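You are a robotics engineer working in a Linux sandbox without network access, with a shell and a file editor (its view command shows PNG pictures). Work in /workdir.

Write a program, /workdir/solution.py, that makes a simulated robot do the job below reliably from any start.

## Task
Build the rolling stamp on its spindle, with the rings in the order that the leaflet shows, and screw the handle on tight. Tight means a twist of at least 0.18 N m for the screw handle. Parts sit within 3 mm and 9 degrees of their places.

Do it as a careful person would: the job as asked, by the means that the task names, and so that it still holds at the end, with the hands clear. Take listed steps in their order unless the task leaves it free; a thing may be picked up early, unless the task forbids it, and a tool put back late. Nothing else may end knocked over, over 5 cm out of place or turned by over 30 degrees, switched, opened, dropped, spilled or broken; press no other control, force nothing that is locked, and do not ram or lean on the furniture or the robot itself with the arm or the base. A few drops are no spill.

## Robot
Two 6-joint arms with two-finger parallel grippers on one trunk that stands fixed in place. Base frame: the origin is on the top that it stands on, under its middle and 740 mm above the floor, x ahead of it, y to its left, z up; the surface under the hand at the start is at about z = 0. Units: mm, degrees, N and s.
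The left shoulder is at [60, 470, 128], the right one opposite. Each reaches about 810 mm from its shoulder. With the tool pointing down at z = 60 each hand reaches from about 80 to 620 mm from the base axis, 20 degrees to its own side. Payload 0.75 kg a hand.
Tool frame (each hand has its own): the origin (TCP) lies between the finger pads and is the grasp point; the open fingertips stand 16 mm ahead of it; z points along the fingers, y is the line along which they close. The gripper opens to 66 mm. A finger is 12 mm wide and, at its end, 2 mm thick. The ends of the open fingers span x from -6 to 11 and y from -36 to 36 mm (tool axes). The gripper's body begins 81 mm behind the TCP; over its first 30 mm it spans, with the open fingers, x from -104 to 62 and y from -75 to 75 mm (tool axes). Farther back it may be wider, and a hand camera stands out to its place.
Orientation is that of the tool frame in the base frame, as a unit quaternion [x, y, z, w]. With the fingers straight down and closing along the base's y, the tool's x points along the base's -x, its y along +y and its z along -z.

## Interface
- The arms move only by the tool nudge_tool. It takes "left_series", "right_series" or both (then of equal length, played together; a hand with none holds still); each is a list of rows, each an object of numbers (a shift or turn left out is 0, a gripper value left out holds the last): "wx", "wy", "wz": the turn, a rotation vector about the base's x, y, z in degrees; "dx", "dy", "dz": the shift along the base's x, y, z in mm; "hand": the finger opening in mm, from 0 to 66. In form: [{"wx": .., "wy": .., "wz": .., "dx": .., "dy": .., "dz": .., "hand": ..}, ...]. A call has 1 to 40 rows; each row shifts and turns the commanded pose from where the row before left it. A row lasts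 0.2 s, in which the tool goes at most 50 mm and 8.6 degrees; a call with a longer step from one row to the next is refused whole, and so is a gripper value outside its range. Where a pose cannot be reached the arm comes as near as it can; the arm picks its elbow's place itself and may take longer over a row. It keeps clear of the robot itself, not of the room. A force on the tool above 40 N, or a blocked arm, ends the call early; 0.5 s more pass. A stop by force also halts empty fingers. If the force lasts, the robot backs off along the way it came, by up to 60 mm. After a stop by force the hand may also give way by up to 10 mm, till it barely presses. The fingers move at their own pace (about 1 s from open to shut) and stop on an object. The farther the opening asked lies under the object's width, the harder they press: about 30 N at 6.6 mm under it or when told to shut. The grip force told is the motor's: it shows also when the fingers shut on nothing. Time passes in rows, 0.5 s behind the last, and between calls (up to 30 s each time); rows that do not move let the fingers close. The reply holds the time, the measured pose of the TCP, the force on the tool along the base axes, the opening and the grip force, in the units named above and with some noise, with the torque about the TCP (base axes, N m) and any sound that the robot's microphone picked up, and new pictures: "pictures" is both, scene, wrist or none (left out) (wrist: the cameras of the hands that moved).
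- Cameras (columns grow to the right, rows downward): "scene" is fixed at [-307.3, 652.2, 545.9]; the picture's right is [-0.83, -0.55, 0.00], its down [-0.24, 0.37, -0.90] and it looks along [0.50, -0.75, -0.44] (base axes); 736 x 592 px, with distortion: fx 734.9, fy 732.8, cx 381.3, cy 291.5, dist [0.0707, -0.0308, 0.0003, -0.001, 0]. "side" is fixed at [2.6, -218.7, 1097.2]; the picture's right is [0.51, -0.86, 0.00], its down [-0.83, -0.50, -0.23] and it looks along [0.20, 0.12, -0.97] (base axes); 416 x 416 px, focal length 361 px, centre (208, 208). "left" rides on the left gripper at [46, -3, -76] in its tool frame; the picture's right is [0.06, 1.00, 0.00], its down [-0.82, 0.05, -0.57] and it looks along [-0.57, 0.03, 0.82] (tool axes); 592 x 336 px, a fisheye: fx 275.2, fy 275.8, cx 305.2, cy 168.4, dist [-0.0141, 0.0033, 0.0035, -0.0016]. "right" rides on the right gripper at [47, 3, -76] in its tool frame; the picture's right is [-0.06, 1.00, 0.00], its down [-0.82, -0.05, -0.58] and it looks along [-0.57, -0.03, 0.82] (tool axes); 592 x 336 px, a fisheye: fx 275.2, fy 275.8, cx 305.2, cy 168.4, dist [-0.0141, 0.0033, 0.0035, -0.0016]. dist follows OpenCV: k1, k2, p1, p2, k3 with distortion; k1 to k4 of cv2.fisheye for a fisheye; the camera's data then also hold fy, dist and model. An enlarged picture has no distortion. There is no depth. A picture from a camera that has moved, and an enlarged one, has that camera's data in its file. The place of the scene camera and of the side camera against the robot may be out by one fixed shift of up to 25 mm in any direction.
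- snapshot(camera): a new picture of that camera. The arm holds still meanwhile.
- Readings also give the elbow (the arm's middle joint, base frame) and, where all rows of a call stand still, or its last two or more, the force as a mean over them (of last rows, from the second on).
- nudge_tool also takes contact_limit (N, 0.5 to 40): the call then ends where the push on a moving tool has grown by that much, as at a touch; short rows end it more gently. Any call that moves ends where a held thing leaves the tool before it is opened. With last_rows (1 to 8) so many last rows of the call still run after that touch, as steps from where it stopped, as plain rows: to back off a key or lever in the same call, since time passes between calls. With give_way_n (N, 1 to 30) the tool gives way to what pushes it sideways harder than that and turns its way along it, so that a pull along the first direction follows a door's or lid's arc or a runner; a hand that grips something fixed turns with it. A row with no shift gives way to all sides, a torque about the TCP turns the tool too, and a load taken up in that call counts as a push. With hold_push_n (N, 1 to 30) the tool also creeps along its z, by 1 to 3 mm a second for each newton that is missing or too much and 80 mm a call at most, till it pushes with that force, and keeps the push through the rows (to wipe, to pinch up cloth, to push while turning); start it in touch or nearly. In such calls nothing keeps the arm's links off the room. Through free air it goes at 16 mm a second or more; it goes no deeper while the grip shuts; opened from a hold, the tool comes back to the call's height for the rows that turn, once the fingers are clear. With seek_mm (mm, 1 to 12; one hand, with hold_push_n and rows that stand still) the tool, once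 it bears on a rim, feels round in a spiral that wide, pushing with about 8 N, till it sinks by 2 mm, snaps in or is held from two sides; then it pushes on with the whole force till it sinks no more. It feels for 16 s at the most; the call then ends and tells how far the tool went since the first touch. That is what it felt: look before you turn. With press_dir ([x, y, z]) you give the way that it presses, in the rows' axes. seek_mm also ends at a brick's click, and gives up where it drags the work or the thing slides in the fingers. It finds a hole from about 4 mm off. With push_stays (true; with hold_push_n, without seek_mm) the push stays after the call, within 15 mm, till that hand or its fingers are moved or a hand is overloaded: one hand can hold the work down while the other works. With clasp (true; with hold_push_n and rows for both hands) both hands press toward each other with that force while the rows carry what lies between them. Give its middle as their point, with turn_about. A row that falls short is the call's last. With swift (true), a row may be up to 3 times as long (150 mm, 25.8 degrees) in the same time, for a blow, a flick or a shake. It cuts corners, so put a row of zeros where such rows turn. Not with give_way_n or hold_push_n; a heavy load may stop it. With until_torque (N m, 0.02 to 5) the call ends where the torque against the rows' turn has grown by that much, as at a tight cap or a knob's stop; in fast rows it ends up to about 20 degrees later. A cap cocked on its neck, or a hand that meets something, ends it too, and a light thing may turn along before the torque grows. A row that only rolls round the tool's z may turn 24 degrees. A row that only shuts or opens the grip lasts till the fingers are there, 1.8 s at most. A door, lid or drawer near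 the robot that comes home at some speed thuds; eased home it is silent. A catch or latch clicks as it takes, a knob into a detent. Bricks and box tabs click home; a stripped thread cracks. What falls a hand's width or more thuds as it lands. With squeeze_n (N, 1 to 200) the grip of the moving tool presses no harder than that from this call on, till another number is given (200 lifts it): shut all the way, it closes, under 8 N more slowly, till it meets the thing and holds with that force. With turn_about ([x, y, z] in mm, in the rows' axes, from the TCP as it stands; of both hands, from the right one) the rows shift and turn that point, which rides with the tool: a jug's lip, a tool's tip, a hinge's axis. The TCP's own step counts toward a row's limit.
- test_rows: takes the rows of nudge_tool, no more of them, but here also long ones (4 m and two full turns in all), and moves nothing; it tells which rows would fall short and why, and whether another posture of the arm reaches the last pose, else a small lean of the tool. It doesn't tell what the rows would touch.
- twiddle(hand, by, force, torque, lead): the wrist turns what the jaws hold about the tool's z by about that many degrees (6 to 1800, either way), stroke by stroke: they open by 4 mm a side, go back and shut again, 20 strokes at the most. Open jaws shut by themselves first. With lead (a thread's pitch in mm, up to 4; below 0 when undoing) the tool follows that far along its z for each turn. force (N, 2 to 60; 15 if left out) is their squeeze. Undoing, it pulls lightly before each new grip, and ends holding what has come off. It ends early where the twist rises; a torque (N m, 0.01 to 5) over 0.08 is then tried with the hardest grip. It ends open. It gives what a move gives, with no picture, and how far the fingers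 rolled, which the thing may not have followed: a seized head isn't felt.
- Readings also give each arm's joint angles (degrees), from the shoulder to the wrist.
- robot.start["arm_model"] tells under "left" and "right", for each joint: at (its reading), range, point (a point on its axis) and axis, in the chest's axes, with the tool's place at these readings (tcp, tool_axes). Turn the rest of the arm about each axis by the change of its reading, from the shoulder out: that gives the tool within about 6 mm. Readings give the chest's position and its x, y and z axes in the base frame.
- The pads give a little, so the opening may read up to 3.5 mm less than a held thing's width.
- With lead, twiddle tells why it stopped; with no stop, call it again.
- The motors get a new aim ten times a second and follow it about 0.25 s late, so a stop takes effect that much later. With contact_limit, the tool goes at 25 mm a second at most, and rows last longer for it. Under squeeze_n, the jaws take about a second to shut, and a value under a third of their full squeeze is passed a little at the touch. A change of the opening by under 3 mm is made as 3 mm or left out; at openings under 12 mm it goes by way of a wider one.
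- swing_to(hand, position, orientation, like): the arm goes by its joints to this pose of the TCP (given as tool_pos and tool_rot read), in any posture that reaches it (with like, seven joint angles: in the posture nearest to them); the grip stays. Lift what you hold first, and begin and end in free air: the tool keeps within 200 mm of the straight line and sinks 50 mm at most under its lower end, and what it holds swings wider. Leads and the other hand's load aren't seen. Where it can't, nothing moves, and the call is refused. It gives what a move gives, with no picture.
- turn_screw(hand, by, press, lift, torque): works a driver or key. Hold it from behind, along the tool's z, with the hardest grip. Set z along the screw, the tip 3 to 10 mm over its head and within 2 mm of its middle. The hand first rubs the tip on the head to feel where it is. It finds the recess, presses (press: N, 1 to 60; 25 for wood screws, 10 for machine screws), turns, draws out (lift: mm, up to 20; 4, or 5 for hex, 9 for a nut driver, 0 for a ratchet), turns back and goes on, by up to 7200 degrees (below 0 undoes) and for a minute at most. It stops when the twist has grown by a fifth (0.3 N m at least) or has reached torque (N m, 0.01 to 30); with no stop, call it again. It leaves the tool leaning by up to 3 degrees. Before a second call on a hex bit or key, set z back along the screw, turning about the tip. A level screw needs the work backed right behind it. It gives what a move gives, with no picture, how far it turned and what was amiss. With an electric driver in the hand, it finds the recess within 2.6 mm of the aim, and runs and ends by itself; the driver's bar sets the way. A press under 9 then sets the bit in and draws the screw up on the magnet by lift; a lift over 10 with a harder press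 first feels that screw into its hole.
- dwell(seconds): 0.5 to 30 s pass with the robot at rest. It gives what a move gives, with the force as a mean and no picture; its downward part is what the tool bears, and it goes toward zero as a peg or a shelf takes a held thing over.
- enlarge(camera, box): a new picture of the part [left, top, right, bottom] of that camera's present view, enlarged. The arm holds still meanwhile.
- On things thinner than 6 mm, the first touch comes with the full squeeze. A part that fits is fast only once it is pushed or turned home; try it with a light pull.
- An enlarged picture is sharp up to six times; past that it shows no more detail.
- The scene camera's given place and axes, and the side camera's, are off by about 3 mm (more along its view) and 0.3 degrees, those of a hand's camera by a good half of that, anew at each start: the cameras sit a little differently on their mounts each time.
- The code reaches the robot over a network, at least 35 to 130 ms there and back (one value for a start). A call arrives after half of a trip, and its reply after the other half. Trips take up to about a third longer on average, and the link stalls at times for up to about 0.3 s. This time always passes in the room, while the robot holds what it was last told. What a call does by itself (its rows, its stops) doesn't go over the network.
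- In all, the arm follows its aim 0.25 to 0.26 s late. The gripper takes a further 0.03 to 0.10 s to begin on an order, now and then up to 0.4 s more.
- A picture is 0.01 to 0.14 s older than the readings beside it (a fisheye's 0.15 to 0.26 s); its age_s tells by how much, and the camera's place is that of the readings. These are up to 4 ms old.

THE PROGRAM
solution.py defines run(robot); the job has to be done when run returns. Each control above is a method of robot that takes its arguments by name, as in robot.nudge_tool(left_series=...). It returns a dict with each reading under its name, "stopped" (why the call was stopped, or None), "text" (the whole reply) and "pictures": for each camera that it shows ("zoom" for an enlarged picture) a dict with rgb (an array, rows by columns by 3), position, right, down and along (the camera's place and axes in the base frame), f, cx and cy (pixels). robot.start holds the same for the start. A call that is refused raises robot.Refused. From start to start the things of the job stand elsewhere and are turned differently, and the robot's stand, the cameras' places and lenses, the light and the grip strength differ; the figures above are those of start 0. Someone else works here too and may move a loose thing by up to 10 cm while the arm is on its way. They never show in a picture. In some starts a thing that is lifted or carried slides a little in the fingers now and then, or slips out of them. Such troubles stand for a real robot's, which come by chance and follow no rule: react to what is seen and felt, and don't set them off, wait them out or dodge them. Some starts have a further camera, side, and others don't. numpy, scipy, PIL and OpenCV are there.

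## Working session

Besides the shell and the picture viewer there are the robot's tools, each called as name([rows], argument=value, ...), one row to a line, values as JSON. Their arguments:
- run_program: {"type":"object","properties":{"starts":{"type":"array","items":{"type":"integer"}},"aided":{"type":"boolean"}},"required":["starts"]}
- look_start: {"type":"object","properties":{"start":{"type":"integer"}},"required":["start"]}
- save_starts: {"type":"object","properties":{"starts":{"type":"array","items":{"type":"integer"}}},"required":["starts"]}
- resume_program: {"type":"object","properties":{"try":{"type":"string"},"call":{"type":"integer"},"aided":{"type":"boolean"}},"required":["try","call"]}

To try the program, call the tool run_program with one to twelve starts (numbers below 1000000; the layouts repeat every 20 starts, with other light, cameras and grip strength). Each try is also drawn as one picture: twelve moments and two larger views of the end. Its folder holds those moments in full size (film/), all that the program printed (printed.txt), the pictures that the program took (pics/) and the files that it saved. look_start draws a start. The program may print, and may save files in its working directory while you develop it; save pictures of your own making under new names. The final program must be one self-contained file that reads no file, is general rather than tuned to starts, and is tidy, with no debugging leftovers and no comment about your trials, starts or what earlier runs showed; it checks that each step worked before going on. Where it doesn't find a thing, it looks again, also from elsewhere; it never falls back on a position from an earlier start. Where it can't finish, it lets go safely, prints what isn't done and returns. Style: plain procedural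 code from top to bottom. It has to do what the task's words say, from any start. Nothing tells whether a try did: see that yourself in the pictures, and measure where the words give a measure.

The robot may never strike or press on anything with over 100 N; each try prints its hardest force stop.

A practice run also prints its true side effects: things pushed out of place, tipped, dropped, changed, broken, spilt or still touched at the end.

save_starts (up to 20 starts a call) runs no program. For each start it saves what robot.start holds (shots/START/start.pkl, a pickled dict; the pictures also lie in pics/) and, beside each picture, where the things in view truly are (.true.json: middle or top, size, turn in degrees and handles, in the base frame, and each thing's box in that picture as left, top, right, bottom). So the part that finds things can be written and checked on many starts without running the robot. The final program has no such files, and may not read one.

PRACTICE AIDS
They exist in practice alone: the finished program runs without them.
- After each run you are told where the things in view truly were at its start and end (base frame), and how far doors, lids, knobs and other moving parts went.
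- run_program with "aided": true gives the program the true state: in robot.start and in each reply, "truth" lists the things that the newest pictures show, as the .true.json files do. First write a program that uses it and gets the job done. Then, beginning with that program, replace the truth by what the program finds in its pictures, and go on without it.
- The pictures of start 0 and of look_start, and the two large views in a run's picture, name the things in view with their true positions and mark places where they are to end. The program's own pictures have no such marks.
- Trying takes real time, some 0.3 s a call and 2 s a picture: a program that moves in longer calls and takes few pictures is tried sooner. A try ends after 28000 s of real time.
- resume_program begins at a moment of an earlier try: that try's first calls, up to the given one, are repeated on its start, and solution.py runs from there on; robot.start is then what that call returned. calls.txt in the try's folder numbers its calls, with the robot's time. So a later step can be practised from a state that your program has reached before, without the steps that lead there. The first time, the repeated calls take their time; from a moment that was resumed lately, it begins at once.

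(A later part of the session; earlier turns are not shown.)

run_program(starts=[9002,9103,9207,9310,9411,9514,9615,9719,9820,9901], aided=false)

```text
start 9002: the program ran to its end; ended at 812 s after 455 calls; force stops 0; side effects: none; picture: runs/029_start9002/film.png
truly, at the start (base frame, mm): red stamp ring middle [235.0, 255.0, 16.0], turned -90.0 degrees; white spacer middle [155.0, -120.0, 13.0], turned 90.0 degrees; blue stamp ring middle [155.0, 160.0, 16.0], turned -73.0 degrees; white spacer middle [257.0, -246.0, 13.0], turned -93.0 degrees; yellow stamp ring middle [356.0, 296.0, 16.0], turned 140.0 degrees; white spacer middle [235.0, -120.0, 13.0], turned 90.0 degrees; green stamp ring middle [235.0, 160.0, 16.0], turned -39.0 degrees; white spacer middle [-44.0, -166.0, 4.0], turned -103.0 degrees; orange stamp ring middle [155.0, 255.0, 16.0], turned -22.0 degrees; white spacer middle [391.0, -19.0, 13.0], turned 168.0 degrees; purple stamp ring middle [358.0, 149.0, 16.0], turned -125.0 degrees; screw handle middle [377.0, -257.0, 27.0], turned 35.0 degrees; stamp spindle middle [225.0, 20.0, 114.0], turned -90.0 degrees; rolling stamp work board middle [265.0, 20.0, 25.0], turned -90.0 degrees; rolling stamp leaflet middle [540.0, 20.0, 133.0], turned -90.0 degrees
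truly, at the end (base frame, mm): red stamp ring middle [225.0, 20.0, 86.0], turned 146.0 degrees; white spacer middle [225.0, 20.0, 97.0], turned 106.0 degrees; blue stamp ring middle [225.0, 20.0, 108.0], turned -94.0 degrees; white spacer middle [224.0, 20.0, 185.0], turned 41.0 degrees; yellow stamp ring middle [225.0, 20.0, 130.0], turned -154.0 degrees; white spacer middle [225.0, 20.0, 119.0], turned 68.0 degrees; green stamp ring middle [225.0, 20.0, 152.0], turned 86.0 degrees; white spacer middle [224.0, 19.0, 141.0], turned 93.0 degrees; orange stamp ring middle [225.0, 20.0, 174.0], turned 86.0 degrees; white spacer middle [225.0, 20.0, 163.0], turned 124.0 degrees; purple stamp ring middle [225.0, 20.0, 196.0], turned 86.0 degrees; screw handle middle [225.0, 20.0, 236.0], turned -47.0 degrees
The handle is tight, with 0.41 N m.
The stamp is built.

start 9103: the program ran to its end; ended at 840 s after 465 calls; force stops 0; side effects: none; picture: runs/029_start9103/film.png
truly, at the start (base frame, mm): red stamp ring middle [235.0, 255.0, 16.0], turned -90.0 degrees; white spacer middle [155.0, -120.0, 13.0], turned 90.0 degrees; blue stamp ring middle [155.0, 160.0, 16.0], turned -73.0 degrees; white spacer middle [155.0, -215.0, 13.0], turned 90.0 degrees; yellow stamp ring middle [379.0, 288.0, 16.0], turned -116.0 degrees; white spacer middle [235.0, -120.0, 13.0], turned 90.0 degrees; green stamp ring middle [235.0, 160.0, 16.0], turned -39.0 degrees; white spacer middle [98.0, -227.0, 10.0], turned 28.0 degrees; orange stamp ring middle [142.0, 314.0, 16.0], turned 115.0 degrees; white spacer middle [336.0, 69.0, 13.0], turned 20.0 degrees; purple stamp ring middle [342.0, 163.0, 16.0], turned -91.0 degrees; screw handle middle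 [367.0, -245.0, 27.0], turned -3.0 degrees; stamp spindle middle [225.0, 20.0, 114.0], turned -90.0 degrees; rolling stamp work board middle [265.0, 20.0, 25.0], turned -90.0 degrees; rolling stamp leaflet middle [547.0, 3.0, 133.0], turned -91.0 degrees
truly, at the end (base frame, mm): red stamp ring middle [225.0, 20.0, 86.0], turned -34.0 degrees; white spacer middle [225.0, 20.0, 97.0], turned 107.0 degrees; blue stamp ring middle [225.0, 20.0, 108.0], turned 26.0 degrees; white spacer middle [225.0, 20.0, 163.0], turned -135.0 degrees; yellow stamp ring middle [225.0, 20.0, 130.0], turned -94.0 degrees; white spacer middle [226.0, 20.0, 119.0], turned 67.0 degrees; green stamp ring middle [225.0, 20.0, 152.0], turned 85.0 degrees; white spacer middle [225.0, 20.0, 185.0], turned 101.0 degrees; orange stamp ring middle [225.0, 20.0, 174.0], turned -155.0 degrees; white spacer middle [225.0, 20.0, 141.0], turned 115.0 degrees; purple stamp ring middle [225.0, 20.0, 196.0], turned 24.0 degrees; screw handle middle [225.0, 20.0, 236.0], turned -44.0 degrees
The handle is tight, with 0.38 N m.
The stamp is built.

start 9207: the program ran to its end; ended at 903 s after 530 calls; force stops 0; side effects: none; picture: runs/029_start9207/film.png
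truly, at the start (base frame, mm): red stamp ring middle [335.0, 255.0, 16.0], turned -90.0 degrees; white spacer middle [255.0, -120.0, 13.0], turned 90.0 degrees; blue stamp ring middle [255.0, 160.0, 16.0], turned -73.0 degrees; white spacer middle [103.0, -212.0, 4.0], turned -80.0 degrees; yellow stamp ring middle [451.0, 283.0, 16.0], turned 84.0 degrees; white spacer middle [335.0, -120.0, 13.0], turned 90.0 degrees; green stamp ring middle [335.0, 160.0, 16.0], turned -39.0 degrees; white spacer middle [128.0, -121.0, 4.0], turned 85.0 degrees; orange stamp ring middle [255.0, 255.0, 16.0], turned -22.0 degrees; white spacer middle [468.0, 90.0, 13.0], turned -126.0 degrees; purple stamp ring middle [469.0, 185.0, 16.0], turned 66.0 degrees; screw handle middle [377.0, -273.0, 27.0], turned -111.0 degrees; stamp spindle middle [325.0, 20.0, 114.0], turned -90.0 degrees; rolling stamp work board middle [365.0, 20.0, 25.0], turned -90.0 degrees; rolling stamp leaflet middle [649.0, 39.0, 133.0], turned -90.0 degrees
truly, at the end (base frame, mm): red stamp ring middle [325.0, 20.0, 86.0], turned 26.0 degrees; white spacer middle [326.0, 20.0, 163.0], turned -34.0 degrees; blue stamp ring middle [325.0, 21.0, 108.0], turned 147.0 degrees; white spacer middle [325.0, 20.0, 141.0], turned 22.0 degrees; yellow stamp ring middle [325.0, 21.0, 130.0], turned -94.0 degrees; white spacer middle [325.0, 21.0, 97.0], turned 85.0 degrees; green stamp ring middle [325.0, 21.0, 152.0], turned 86.0 degrees; white spacer middle [325.0, 21.0, 119.0], turned -58.0 degrees; orange stamp ring middle [325.0, 20.0, 174.0], turned -154.0 degrees; white spacer middle [325.0, 20.0, 185.0], turned -168.0 degrees; purple stamp ring middle [325.0, 21.0, 196.0], turned 85.0 degrees; screw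 handle middle [325.0, 20.0, 236.0], turned -81.0 degrees
The handle is tight, with 0.38 N m.
The stamp is built.

start 9310: the program ran to its end; ended at 843 s after 482 calls; force stops 0; side effects: none; picture: runs/029_start9310/film.png
truly, at the start (base frame, mm): red stamp ring middle [235.0, 255.0, 16.0], turned -90.0 degrees; white spacer middle [155.0, -120.0, 13.0], turned 90.0 degrees; blue stamp ring middle [155.0, 160.0, 16.0], turned -73.0 degrees; white spacer middle [100.0, -216.0, 11.0], turned 169.0 degrees; yellow stamp ring middle [395.0, 263.0, 16.0], turned -72.0 degrees; white spacer middle [235.0, -120.0, 13.0], turned 90.0 degrees; green stamp ring middle [235.0, 160.0, 16.0], turned -39.0 degrees; white spacer middle [16.0, -100.0, 4.0], turned -17.0 degrees; orange stamp ring middle [166.0, 325.0, 16.0], turned -71.0 degrees; white spacer middle [406.0, 31.0, 13.0], turned -127.0 degrees; purple stamp ring middle [350.0, 137.0, 16.0], turned -52.0 degrees; screw handle middle [293.0, -250.0, 27.0], turned -101.0 degrees; stamp spindle middle [225.0, 20.0, 114.0], turned -90.0 degrees; rolling stamp work board middle [265.0, 20.0, 25.0], turned -90.0 degrees; rolling stamp leaflet middle [540.0, 20.0, 133.0], turned -90.0 degrees
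truly, at the end (base frame, mm): red stamp ring middle [225.0, 20.0, 86.0], turned 146.0 degrees; white spacer middle [225.0, 20.0, 97.0], turned 107.0 degrees; blue stamp ring middle [225.0, 20.0, 108.0], turned -94.0 degrees; white spacer middle [226.0, 20.0, 185.0], turned -117.0 degrees; yellow stamp ring middle [225.0, 20.0, 130.0], turned 146.0 degrees; white spacer middle [225.0, 20.0, 119.0], turned -34.0 degrees; green stamp ring middle [225.0, 20.0, 152.0], turned 86.0 degrees; white spacer middle [225.0, 20.0, 163.0], turned -104.0 degrees; orange stamp ring middle [225.0, 20.0, 174.0], turned 26.0 degrees; white spacer middle [225.0, 21.0, 141.0], turned -119.0 degrees; purple stamp ring middle [225.0, 20.0, 196.0], turned 145.0 degrees; screw handle middle [225.0, 20.0, 236.0], turned 82.0 degrees
The handle is tight, with 0.39 N m.
The stamp is built.

start 9411: the program ran to its end; ended at 913 s after 538 calls; force stops 0; side effects: none; picture: runs/029_start9411/film.png
truly, at the start (base frame, mm): red stamp ring middle [285.0, 205.0, 16.0], turned -90.0 degrees; white spacer middle [205.0, -170.0, 13.0], turned 90.0 degrees; blue stamp ring middle [205.0, 110.0, 16.0], turned -73.0 degrees; white spacer middle [131.0, -248.0, 4.0], turned -46.0 degrees; yellow stamp ring middle [385.0, 196.0, 16.0], turned 175.0 degrees; white spacer middle [285.0, -170.0, 13.0], turned 90.0 degrees; green stamp ring middle [285.0, 110.0, 16.0], turned -39.0 degrees; white spacer middle [285.0, -265.0, 13.0], turned 90.0 degrees; orange stamp ring middle [205.0, 205.0, 16.0], turned -22.0 degrees; white spacer middle [445.0, 12.0, 13.0], turned -107.0 degrees; purple stamp ring middle [434.0, 105.0, 16.0], turned -102.0 degrees; screw handle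 middle [423.0, -311.0, 27.0], turned 19.0 degrees; stamp spindle middle [275.0, -30.0, 114.0], turned -90.0 degrees; rolling stamp work board middle [315.0, -30.0, 25.0], turned -90.0 degrees; rolling stamp leaflet middle [592.0, -14.0, 133.0], turned -89.0 degrees
truly, at the end (base frame, mm): red stamp ring middle [275.0, -30.0, 86.0], turned 27.0 degrees; white spacer middle [275.0, -30.0, 141.0], turned -155.0 degrees; blue stamp ring middle [275.0, -30.0, 108.0], turned -94.0 degrees; white spacer middle [275.0, -30.0, 163.0], turned -168.0 degrees; yellow stamp ring middle [275.0, -30.0, 130.0], turned -94.0 degrees; white spacer middle [275.0, -30.0, 97.0], turned -33.0 degrees; green stamp ring middle [275.0, -30.0, 152.0], turned -34.0 degrees; white spacer middle [275.0, -31.0, 119.0], turned -11.0 degrees; orange stamp ring middle [275.0, -31.0, 174.0], turned -154.0 degrees; white spacer middle [275.0, -30.0, 185.0], turned -88.0 degrees; purple stamp ring middle [275.0, -30.0, 196.0], turned 146.0 degrees; screw handle middle [275.0, -30.0, 236.0], turned -10.0 degrees; stamp spindle middle [275.0, -30.0, 114.0], turned -93.0 degrees
Trouble: no spacer in sight.
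The handle is tight, with 0.41 N m.
The stamp is built.

start 9514: the program ran to its end; ended at 838 s after 477 calls; force stops 0; side effects: none; picture: runs/029_start9514/film.png
truly, at the start (base frame, mm): red stamp ring middle [235.0, 255.0, 16.0], turned -90.0 degrees; white spacer middle [155.0, -120.0, 13.0], turned 90.0 degrees; blue stamp ring middle [155.0, 160.0, 16.0], turned -73.0 degrees; white spacer middle [189.0, -229.0, 13.0], turned -80.0 degrees; yellow stamp ring middle [324.0, 356.0, 14.0], turned 164.0 degrees; white spacer middle [235.0, -120.0, 13.0], turned 90.0 degrees; green stamp ring middle [235.0, 160.0, 16.0], turned -39.0 degrees; white spacer middle [-27.0, -91.0, 4.0], turned -86.0 degrees; orange stamp ring middle [170.0, 333.0, 16.0], turned 135.0 degrees; white spacer middle [371.0, 78.0, 13.0], turned -156.0 degrees; purple stamp ring middle [393.0, 148.0, 16.0], turned -67.0 degrees; screw handle middle [299.0, -304.0, 24.0], turned 142.0 degrees; stamp spindle middle [225.0, 20.0, 114.0], turned -90.0 degrees; rolling stamp work board middle [265.0, 20.0, 25.0], turned -90.0 degrees; rolling stamp leaflet middle [545.0, 37.0, 133.0], turned -90.0 degrees
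truly, at the end (base frame, mm): red stamp ring middle [225.0, 20.0, 86.0], turned 147.0 degrees; white spacer middle [225.0, 21.0, 119.0], turned 107.0 degrees; blue stamp ring middle [225.0, 20.0, 108.0], turned -93.0 degrees; white spacer middle [225.0, 21.0, 163.0], turned 178.0 degrees; yellow stamp ring middle [225.0, 21.0, 130.0], turned 27.0 degrees; white spacer middle [225.0, 21.0, 141.0], turned -36.0 degrees; green stamp ring middle [225.0, 20.0, 152.0], turned 86.0 degrees; white spacer middle [225.0, 20.0, 185.0], turned -81.0 degrees; orange stamp ring middle [225.0, 21.0, 174.0], turned -154.0 degrees; white spacer middle [225.0, 21.0, 97.0], turned -141.0 degrees; purple stamp ring middle [226.0, 20.0, 196.0], turned 146.0 degrees; screw handle middle [225.0, 20.0, 236.0], turned 88.0 degrees
The handle is tight, with 0.38 N m.
The stamp is built.

start 9615: the program ran to its end; ended at 841 s after 482 calls; force stops 0; side effects: none; picture: runs/029_start9615/film.png
truly, at the start (base frame, mm): red stamp ring middle [235.0, 255.0, 16.0], turned -90.0 degrees; white spacer middle [155.0, -120.0, 13.0], turned 90.0 degrees; blue stamp ring middle [155.0, 160.0, 16.0], turned -73.0 degrees; white spacer middle [38.0, -226.0, 4.0], turned 76.0 degrees; yellow stamp ring middle [382.0, 257.0, 16.0], turned -45.0 degrees; white spacer middle [235.0, -120.0, 13.0], turned 90.0 degrees; green stamp ring middle [235.0, 160.0, 16.0], turned -39.0 degrees; white spacer middle [146.0, -239.0, 13.0], turned 130.0 degrees; orange stamp ring middle [131.0, 304.0, 16.0], turned 100.0 degrees; white spacer middle [410.0, -66.0, 13.0], turned -85.0 degrees; purple stamp ring middle [383.0, 153.0, 16.0], turned 113.0 degrees; screw handle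 middle [334.0, -297.0, 24.0], turned -164.0 degrees; stamp spindle middle [225.0, 20.0, 114.0], turned -90.0 degrees; rolling stamp work board middle [265.0, 20.0, 25.0], turned -90.0 degrees; rolling stamp leaflet middle [540.0, 20.0, 133.0], turned -90.0 degrees
truly, at the end (base frame, mm): red stamp ring middle [225.0, 20.0, 86.0], turned 147.0 degrees; white spacer middle [226.0, 20.0, 97.0], turned 107.0 degrees; blue stamp ring middle [225.0, 20.0, 108.0], turned -94.0 degrees; white spacer middle [225.0, 20.0, 141.0], turned -96.0 degrees; yellow stamp ring middle [225.0, 20.0, 130.0], turned 147.0 degrees; white spacer middle [225.0, 19.0, 119.0], turned -34.0 degrees; green stamp ring middle [225.0, 20.0, 152.0], turned 86.0 degrees; white spacer middle [225.0, 19.0, 163.0], turned -111.0 degrees; orange stamp ring middle [225.0, 20.0, 174.0], turned -154.0 degrees; white spacer middle [225.0, 19.0, 185.0], turned 11.0 degrees; purple stamp ring middle [225.0, 20.0, 196.0], turned -34.0 degrees; screw handle middle [225.0, 20.0, 236.0], turned -22.0 degrees
The handle is tight, with 0.33 N m.
The stamp is built.

start 9719: the program ran to its end; ended at 800 s after 473 calls; force stops 0; side effects: none; picture: runs/029_start9719/film.png
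truly, at the start (base frame, mm): red stamp ring middle [335.0, 155.0, 16.0], turned -90.0 degrees; white spacer middle [255.0, -220.0, 13.0], turned 90.0 degrees; blue stamp ring middle [255.0, 60.0, 16.0], turned -73.0 degrees; white spacer middle [133.0, -201.0, 4.0], turned 135.0 degrees; yellow stamp ring middle [375.0, 241.0, 16.0], turned 128.0 degrees; white spacer middle [335.0, -220.0, 13.0], turned 90.0 degrees; green stamp ring middle [335.0, 60.0, 16.0], turned -39.0 degrees; white spacer middle [335.0, -315.0, 13.0], turned 90.0 degrees; orange stamp ring middle [255.0, 155.0, 16.0], turned -22.0 degrees; white spacer middle [484.0, -109.0, 13.0], turned 179.0 degrees; purple stamp ring middle [456.0, 93.0, 16.0], turned 86.0 degrees; screw handle middle [422.0, -341.0, 27.0], turned -131.0 degrees; stamp spindle middle [325.0, -80.0, 114.0], turned -90.0 degrees; rolling stamp work board middle [365.0, -80.0, 25.0], turned -90.0 degrees; rolling stamp leaflet middle [640.0, -80.0, 133.0], turned -91.0 degrees
truly, at the end (base frame, mm): red stamp ring middle [325.0, -80.0, 86.0], turned 27.0 degrees; white spacer middle [325.0, -80.0, 141.0], turned -16.0 degrees; blue stamp ring middle [325.0, -80.0, 108.0], turned -34.0 degrees; white spacer middle [325.0, -81.0, 119.0], turned -128.0 degrees; yellow stamp ring middle [325.0, -80.0, 130.0], turned -153.0 degrees; white spacer middle [325.0, -80.0, 97.0], turned -29.0 degrees; green stamp ring middle [325.0, -80.0, 152.0], turned -33.0 degrees; white spacer middle [324.0, -80.0, 185.0], turned -136.0 degrees; orange stamp ring middle [325.0, -80.0, 174.0], turned -34.0 degrees; white spacer middle [324.0, -80.0, 163.0], turned -145.0 degrees; purple stamp ring middle [325.0, -80.0, 196.0], turned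 25.0 degrees; screw handle middle [325.0, -80.0, 236.0], turned 155.0 degrees; stamp spindle middle [325.0, -80.0, 114.0], turned -93.0 degrees; rolling stamp work board middle [365.0, -80.0, 25.0], turned -90.0 degrees
The handle is tight, with 0.40 N m.
The stamp is built.

start 9820: the program ran to its end; ended at 1030 s after 620 calls; force stops 0; side effects: none; picture: runs/029_start9820/film.png
truly, at the start (base frame, mm): red stamp ring middle [235.0, 255.0, 16.0], turned -90.0 degrees; white spacer middle [155.0, -120.0, 13.0], turned 90.0 degrees; blue stamp ring middle [155.0, 160.0, 16.0], turned -73.0 degrees; white spacer middle [141.0, -234.0, 13.0], turned -42.0 degrees; yellow stamp ring middle [345.0, 339.0, 16.0], turned -9.0 degrees; white spacer middle [235.0, -120.0, 13.0], turned 90.0 degrees; green stamp ring middle [235.0, 160.0, 16.0], turned -39.0 degrees; white spacer middle [-19.0, -99.0, 4.0], turned 100.0 degrees; orange stamp ring middle [155.0, 255.0, 16.0], turned -22.0 degrees; white spacer middle [358.0, 71.0, 13.0], turned -32.0 degrees; purple stamp ring middle [359.0, 209.0, 16.0], turned -67.0 degrees; screw handle middle [350.0, -283.0, 27.0], turned -75.0 degrees; stamp spindle middle [225.0, 20.0, 114.0], turned -90.0 degrees; rolling stamp work board middle [265.0, 20.0, 25.0], turned -90.0 degrees; rolling stamp leaflet middle [546.0, 8.0, 133.0], turned -90.0 degrees
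truly, at the end (base frame, mm): red stamp ring middle [225.0, 20.0, 86.0], turned 26.0 degrees; white spacer middle [225.0, 21.0, 119.0], turned 86.0 degrees; blue stamp ring middle [225.0, 21.0, 108.0], turned 26.0 degrees; white spacer middle [225.0, 20.0, 163.0], turned 92.0 degrees; yellow stamp ring middle [225.0, 20.0, 130.0], turned 26.0 degrees; white spacer middle [225.0, 20.0, 141.0], turned 68.0 degrees; green stamp ring middle [225.0, 21.0, 152.0], turned 86.0 degrees; white spacer middle [225.0, 20.0, 185.0], turned 173.0 degrees; orange stamp ring middle [225.0, 21.0, 174.0], turned 86.0 degrees; white spacer middle [225.0, 20.0, 97.0], turned -16.0 degrees; purple stamp ring middle [225.0, 20.0, 196.0], turned 25.0 degrees; screw handle middle [225.0, 20.0, 236.0], turned 76.0 degrees
Trouble: the fingers did not get down to the blue.
The handle is tight, with 0.36 N m.
The stamp is built.

start 9901: the program ran to its end; ended at 837 s after 485 calls; force stops 0; side effects: none; picture: runs/029_start9901/film.png
truly, at the start (base frame, mm): red stamp ring middle [235.0, 205.0, 16.0], turned -90.0 degrees; white spacer middle [155.0, -170.0, 13.0], turned 90.0 degrees; blue stamp ring middle [155.0, 110.0, 16.0], turned -73.0 degrees; white spacer middle [141.0, -266.0, 13.0], turned 67.0 degrees; yellow stamp ring middle [357.0, 259.0, 16.0], turned 19.0 degrees; white spacer middle [48.0, -143.0, 4.0], turned -133.0 degrees; green stamp ring middle [235.0, 110.0, 16.0], turned -39.0 degrees; white spacer middle [235.0, -265.0, 13.0], turned 90.0 degrees; orange stamp ring middle [153.0, 261.0, 16.0], turned -105.0 degrees; white spacer middle [389.0, -206.0, 13.0], turned 45.0 degrees; purple stamp ring middle [379.0, -127.0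, 16.0], turned 122.0 degrees; screw handle middle [252.0, -370.0, 23.0], turned -57.0 degrees; stamp spindle middle [225.0, -30.0, 114.0], turned -90.0 degrees; rolling stamp work board middle [265.0, -30.0, 25.0], turned -90.0 degrees; rolling stamp leaflet middle [540.0, -30.0, 133.0], turned -90.0 degrees
truly, at the end (base frame, mm): red stamp ring middle [225.0, -30.0, 86.0], turned 147.0 degrees; white spacer middle [225.0, -30.0, 97.0], turned -153.0 degrees; blue stamp ring middle [225.0, -30.0, 108.0], turned 26.0 degrees; white spacer middle [224.0, -30.0, 163.0], turned -179.0 degrees; yellow stamp ring middle [225.0, -30.0, 130.0], turned -154.0 degrees; white spacer middle [225.0, -31.0, 185.0], turned -129.0 degrees; green stamp ring middle [225.0, -30.0, 152.0], turned 86.0 degrees; white spacer middle [226.0, -30.0, 141.0], turned -134.0 degrees; orange stamp ring middle [225.0, -30.0, 174.0], turned 146.0 degrees; white spacer middle [226.0, -30.0, 119.0], turned -158.0 degrees; purple stamp ring middle [225.0, -30.0, 196.0], turned -96.0 degrees; screw handle middle [225.0, -30.0, 236.0], turned -131.0 degrees
The handle is tight, with 0.36 N m.
The stamp is built.
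```

View /workdir/runs/029_start9411/film.png

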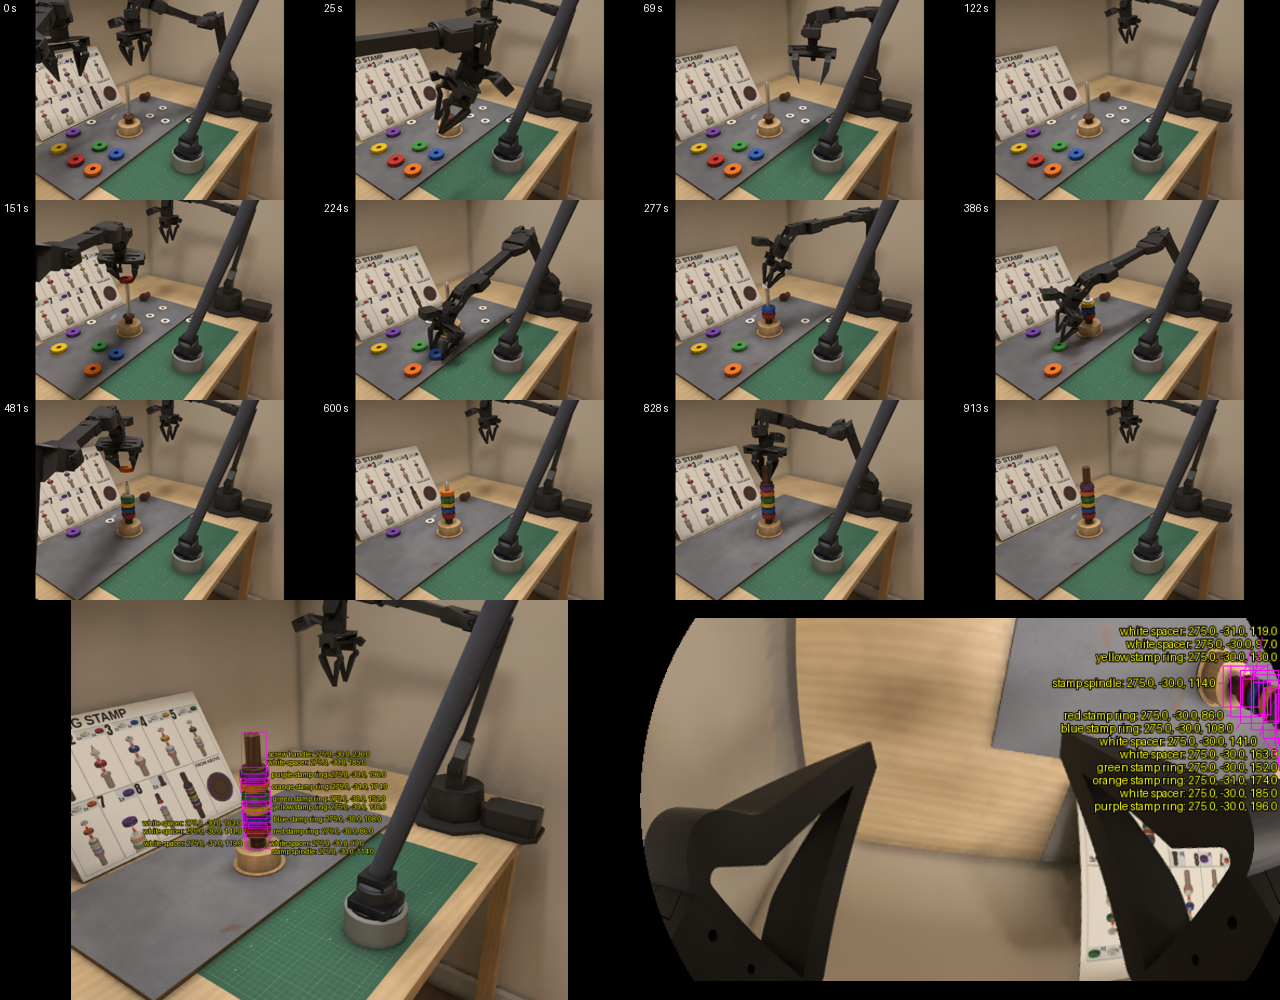

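View /workdir/runs/029_start9820/film.png

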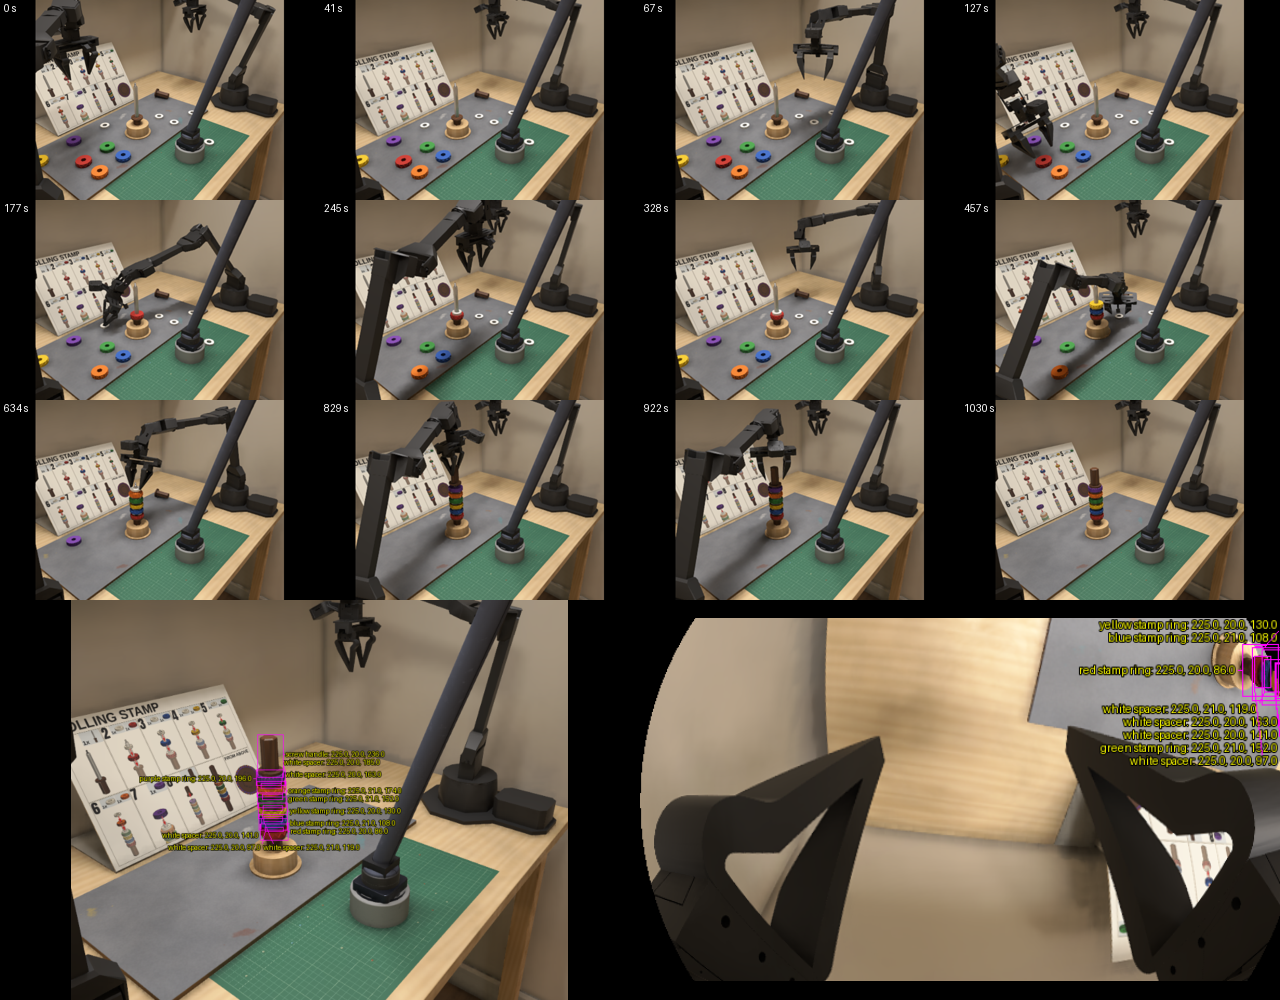

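```bash
cd /workdir && grep -n "did not get down\|in sight" solution.py; ls runs/029_start9820 runs/029_start9820/pics | head -20; wc -l runs/029_start9820/calls.txt runs/029_start9411/calls.txt; head -5 runs/029_start9820/calls.txt | cut -c1-260
```

```text
933:            raise Failed("too few parts in sight")
1026:    finds = [find for picture in pictures for find in sightings(picture)]
1149:    for find in sightings(picture, centre, half):
1169:            raise Failed(f"the fingers did not get down to the {part['name']}")
1299:            raise Failed(f"no {name} in sight")
1577:            raise Failed("the handle is not in sight")
runs/029_start9820:
calls.txt
film
film.png
pics
printed.txt
solution.py

runs/029_start9820/pics:
000_left.json
000_left.png
000_right.json
000_right.png
000_scene.json
000_scene.png
000_side.json
000_side.png
005_left.json
005_left.png
007_left.json
  620 runs/029_start9820/calls.txt
  538 runs/029_start9411/calls.txt
 1158 total
1 2.6 s nudge_tool
2 4.6 s nudge_tool
3 7.8 s nudge_tool
4 7.8 s snapshot
5 11.4 s nudge_tool
```

```bash
cd /workdir && grep -n -i "leaflet\|ORDER" solution.py | head -50; sed -n 1,30p solution.py
```

```text
1:"""Build the rolling stamp: rings and spacers in the leaflet's order, then the screw handle.
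30:# The rings as the leaflet prints them: hue, least saturation and greatest value, on paper of value 200.
33:LEAFLET_HALF, DRAWING_ASIDE = 210.0, -81.0   # half its width, and where its drawing of the stamp stands
278:def off_leaflet(world, points):
279:    """How far these points lie from the leaflet, which leans behind the board."""
282:    beside = np.abs(local[..., 1] - world["leaflet"][0]) - world["leaflet"][1]
303:        gap = np.minimum(gap, off_leaflet(world, P))
560:    values = cv2.remap(image, flat, None, cv2.INTER_LINEAR, borderMode=cv2.BORDER_REPLICATE)
790:                                            borderType=cv2.BORDER_CONSTANT) for power in (0, 1, 2)]
941:    ordered = np.sort([np.where(shown[..., None], rgb, 999) for rgb, shown in views], axis=0)
943:    return np.take_along_axis(ordered, np.minimum(middle, len(views) - 1)[None, ..., None], 0)[0] % 999
977:    score[(off_leaflet(world, plane) < 0) | (plane[..., 0] < -95)] = 0
1068:# ---------------------------------------------------------------- the leaflet
1070:def order_in(picture, world):
1071:    """The rings' order, lowest first, in the leaflet's drawing of the finished stamp, or None.
1074:    It also tells where the leaflet stands along the board.
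1078:    page = leaflet_middle(world) + np.stack([0.5 * rise, aside, 0.87 * rise], -1) @ turn([0, 0, world["yaw"]]).T
1098:    world["leaflet"] = (aside[0, 0] + across.mean() - DRAWING_ASIDE, LEAFLET_HALF + 8)
1109:def leaflet_middle(world, aside=0.0):
1110:    """A point of the leaflet's lower row, which leans behind the board."""
1114:def read_leaflet(bot, world):
1115:    """The rings' order, once two pictures of the leaflet agree on it."""
1118:        point = leaflet_middle(world, aside)
1120:        order = order_in(close_up(bot, arm, point, 130), world) if arm else None
1121:        if order and order in read:
1122:            return order
1123:        read.append(order)
1124:    raise Failed("the leaflet could not be read")
1835:        "leaflet": (0.0, LEAFLET_HALF + 100),  # its middle along the board, and how far to keep off that
1842:        order = persist(bot, world, read_leaflet)
1843:        missing = [name for ring in order for name in (ring, "spacer")][:-1] + ["handle"]
"""Build the rolling stamp: rings and spacers in the leaflet's order, then the screw handle.

Both hand cameras survey the table, which also calibrates the arms. Every part is
measured again before it is gripped, in the hand, and after it has been let go.
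Lengths are in mm and angles in degrees; poses are 4 x 4 matrices in the base frame.
"""
import itertools

import cv2
import numpy as np
from scipy.optimize import least_squares
from scipy.sparse.csgraph import dijkstra
from scipy.spatial.transform import Rotation

HANDS = ("left", "right")
UP = np.array([0.0, 0.0, 1.0])

# The parts, about their middles. A rim is (z, radius, sides), a solid or wall (from z, to z,
# radius, sides); a round one has 0 sides, and a hexagon's radius goes to its flats.
HUES = {"red": 2, "orange": 26, "yellow": 48, "green": 122, "blue": 221, "purple": 274}
RING = {"radius": 24.0, "height": 14.0, "width": 50.0, "bore": (7.45, 6), "solid": [(-7, 7, 24, 0)],
        "rims": [(7, 24, 0), (7, 7.45, 6)]}
SPACER = {"radius": 18.0, "height": 8.0, "width": 35.0, "bore": (8.7, 0), "solid": [(-4, 4, 18, 0)],
          "rims": [(4, 18, 0), (4, 8.7, 0), (-4, 18, 0), (-4, 8.7, 0)]}
HANDLE = {"radius": 22.0, "height": 66.0, "width": 26.0,
          "solid": [(-33, -27, 22, 0), (-27, 31, 13, 6), (31, 33, 11, 6)],
          "rims": [(-33, 22, 0), (-27, 22, 0), (31, 13, 6), (33, 11, 6)],
          "walls": [(-33, -27, 22, 0), (-27, 31, 13, 6)]}

# The rings as the leaflet prints them: hue, least saturation and greatest value, on paper of value 200.
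```

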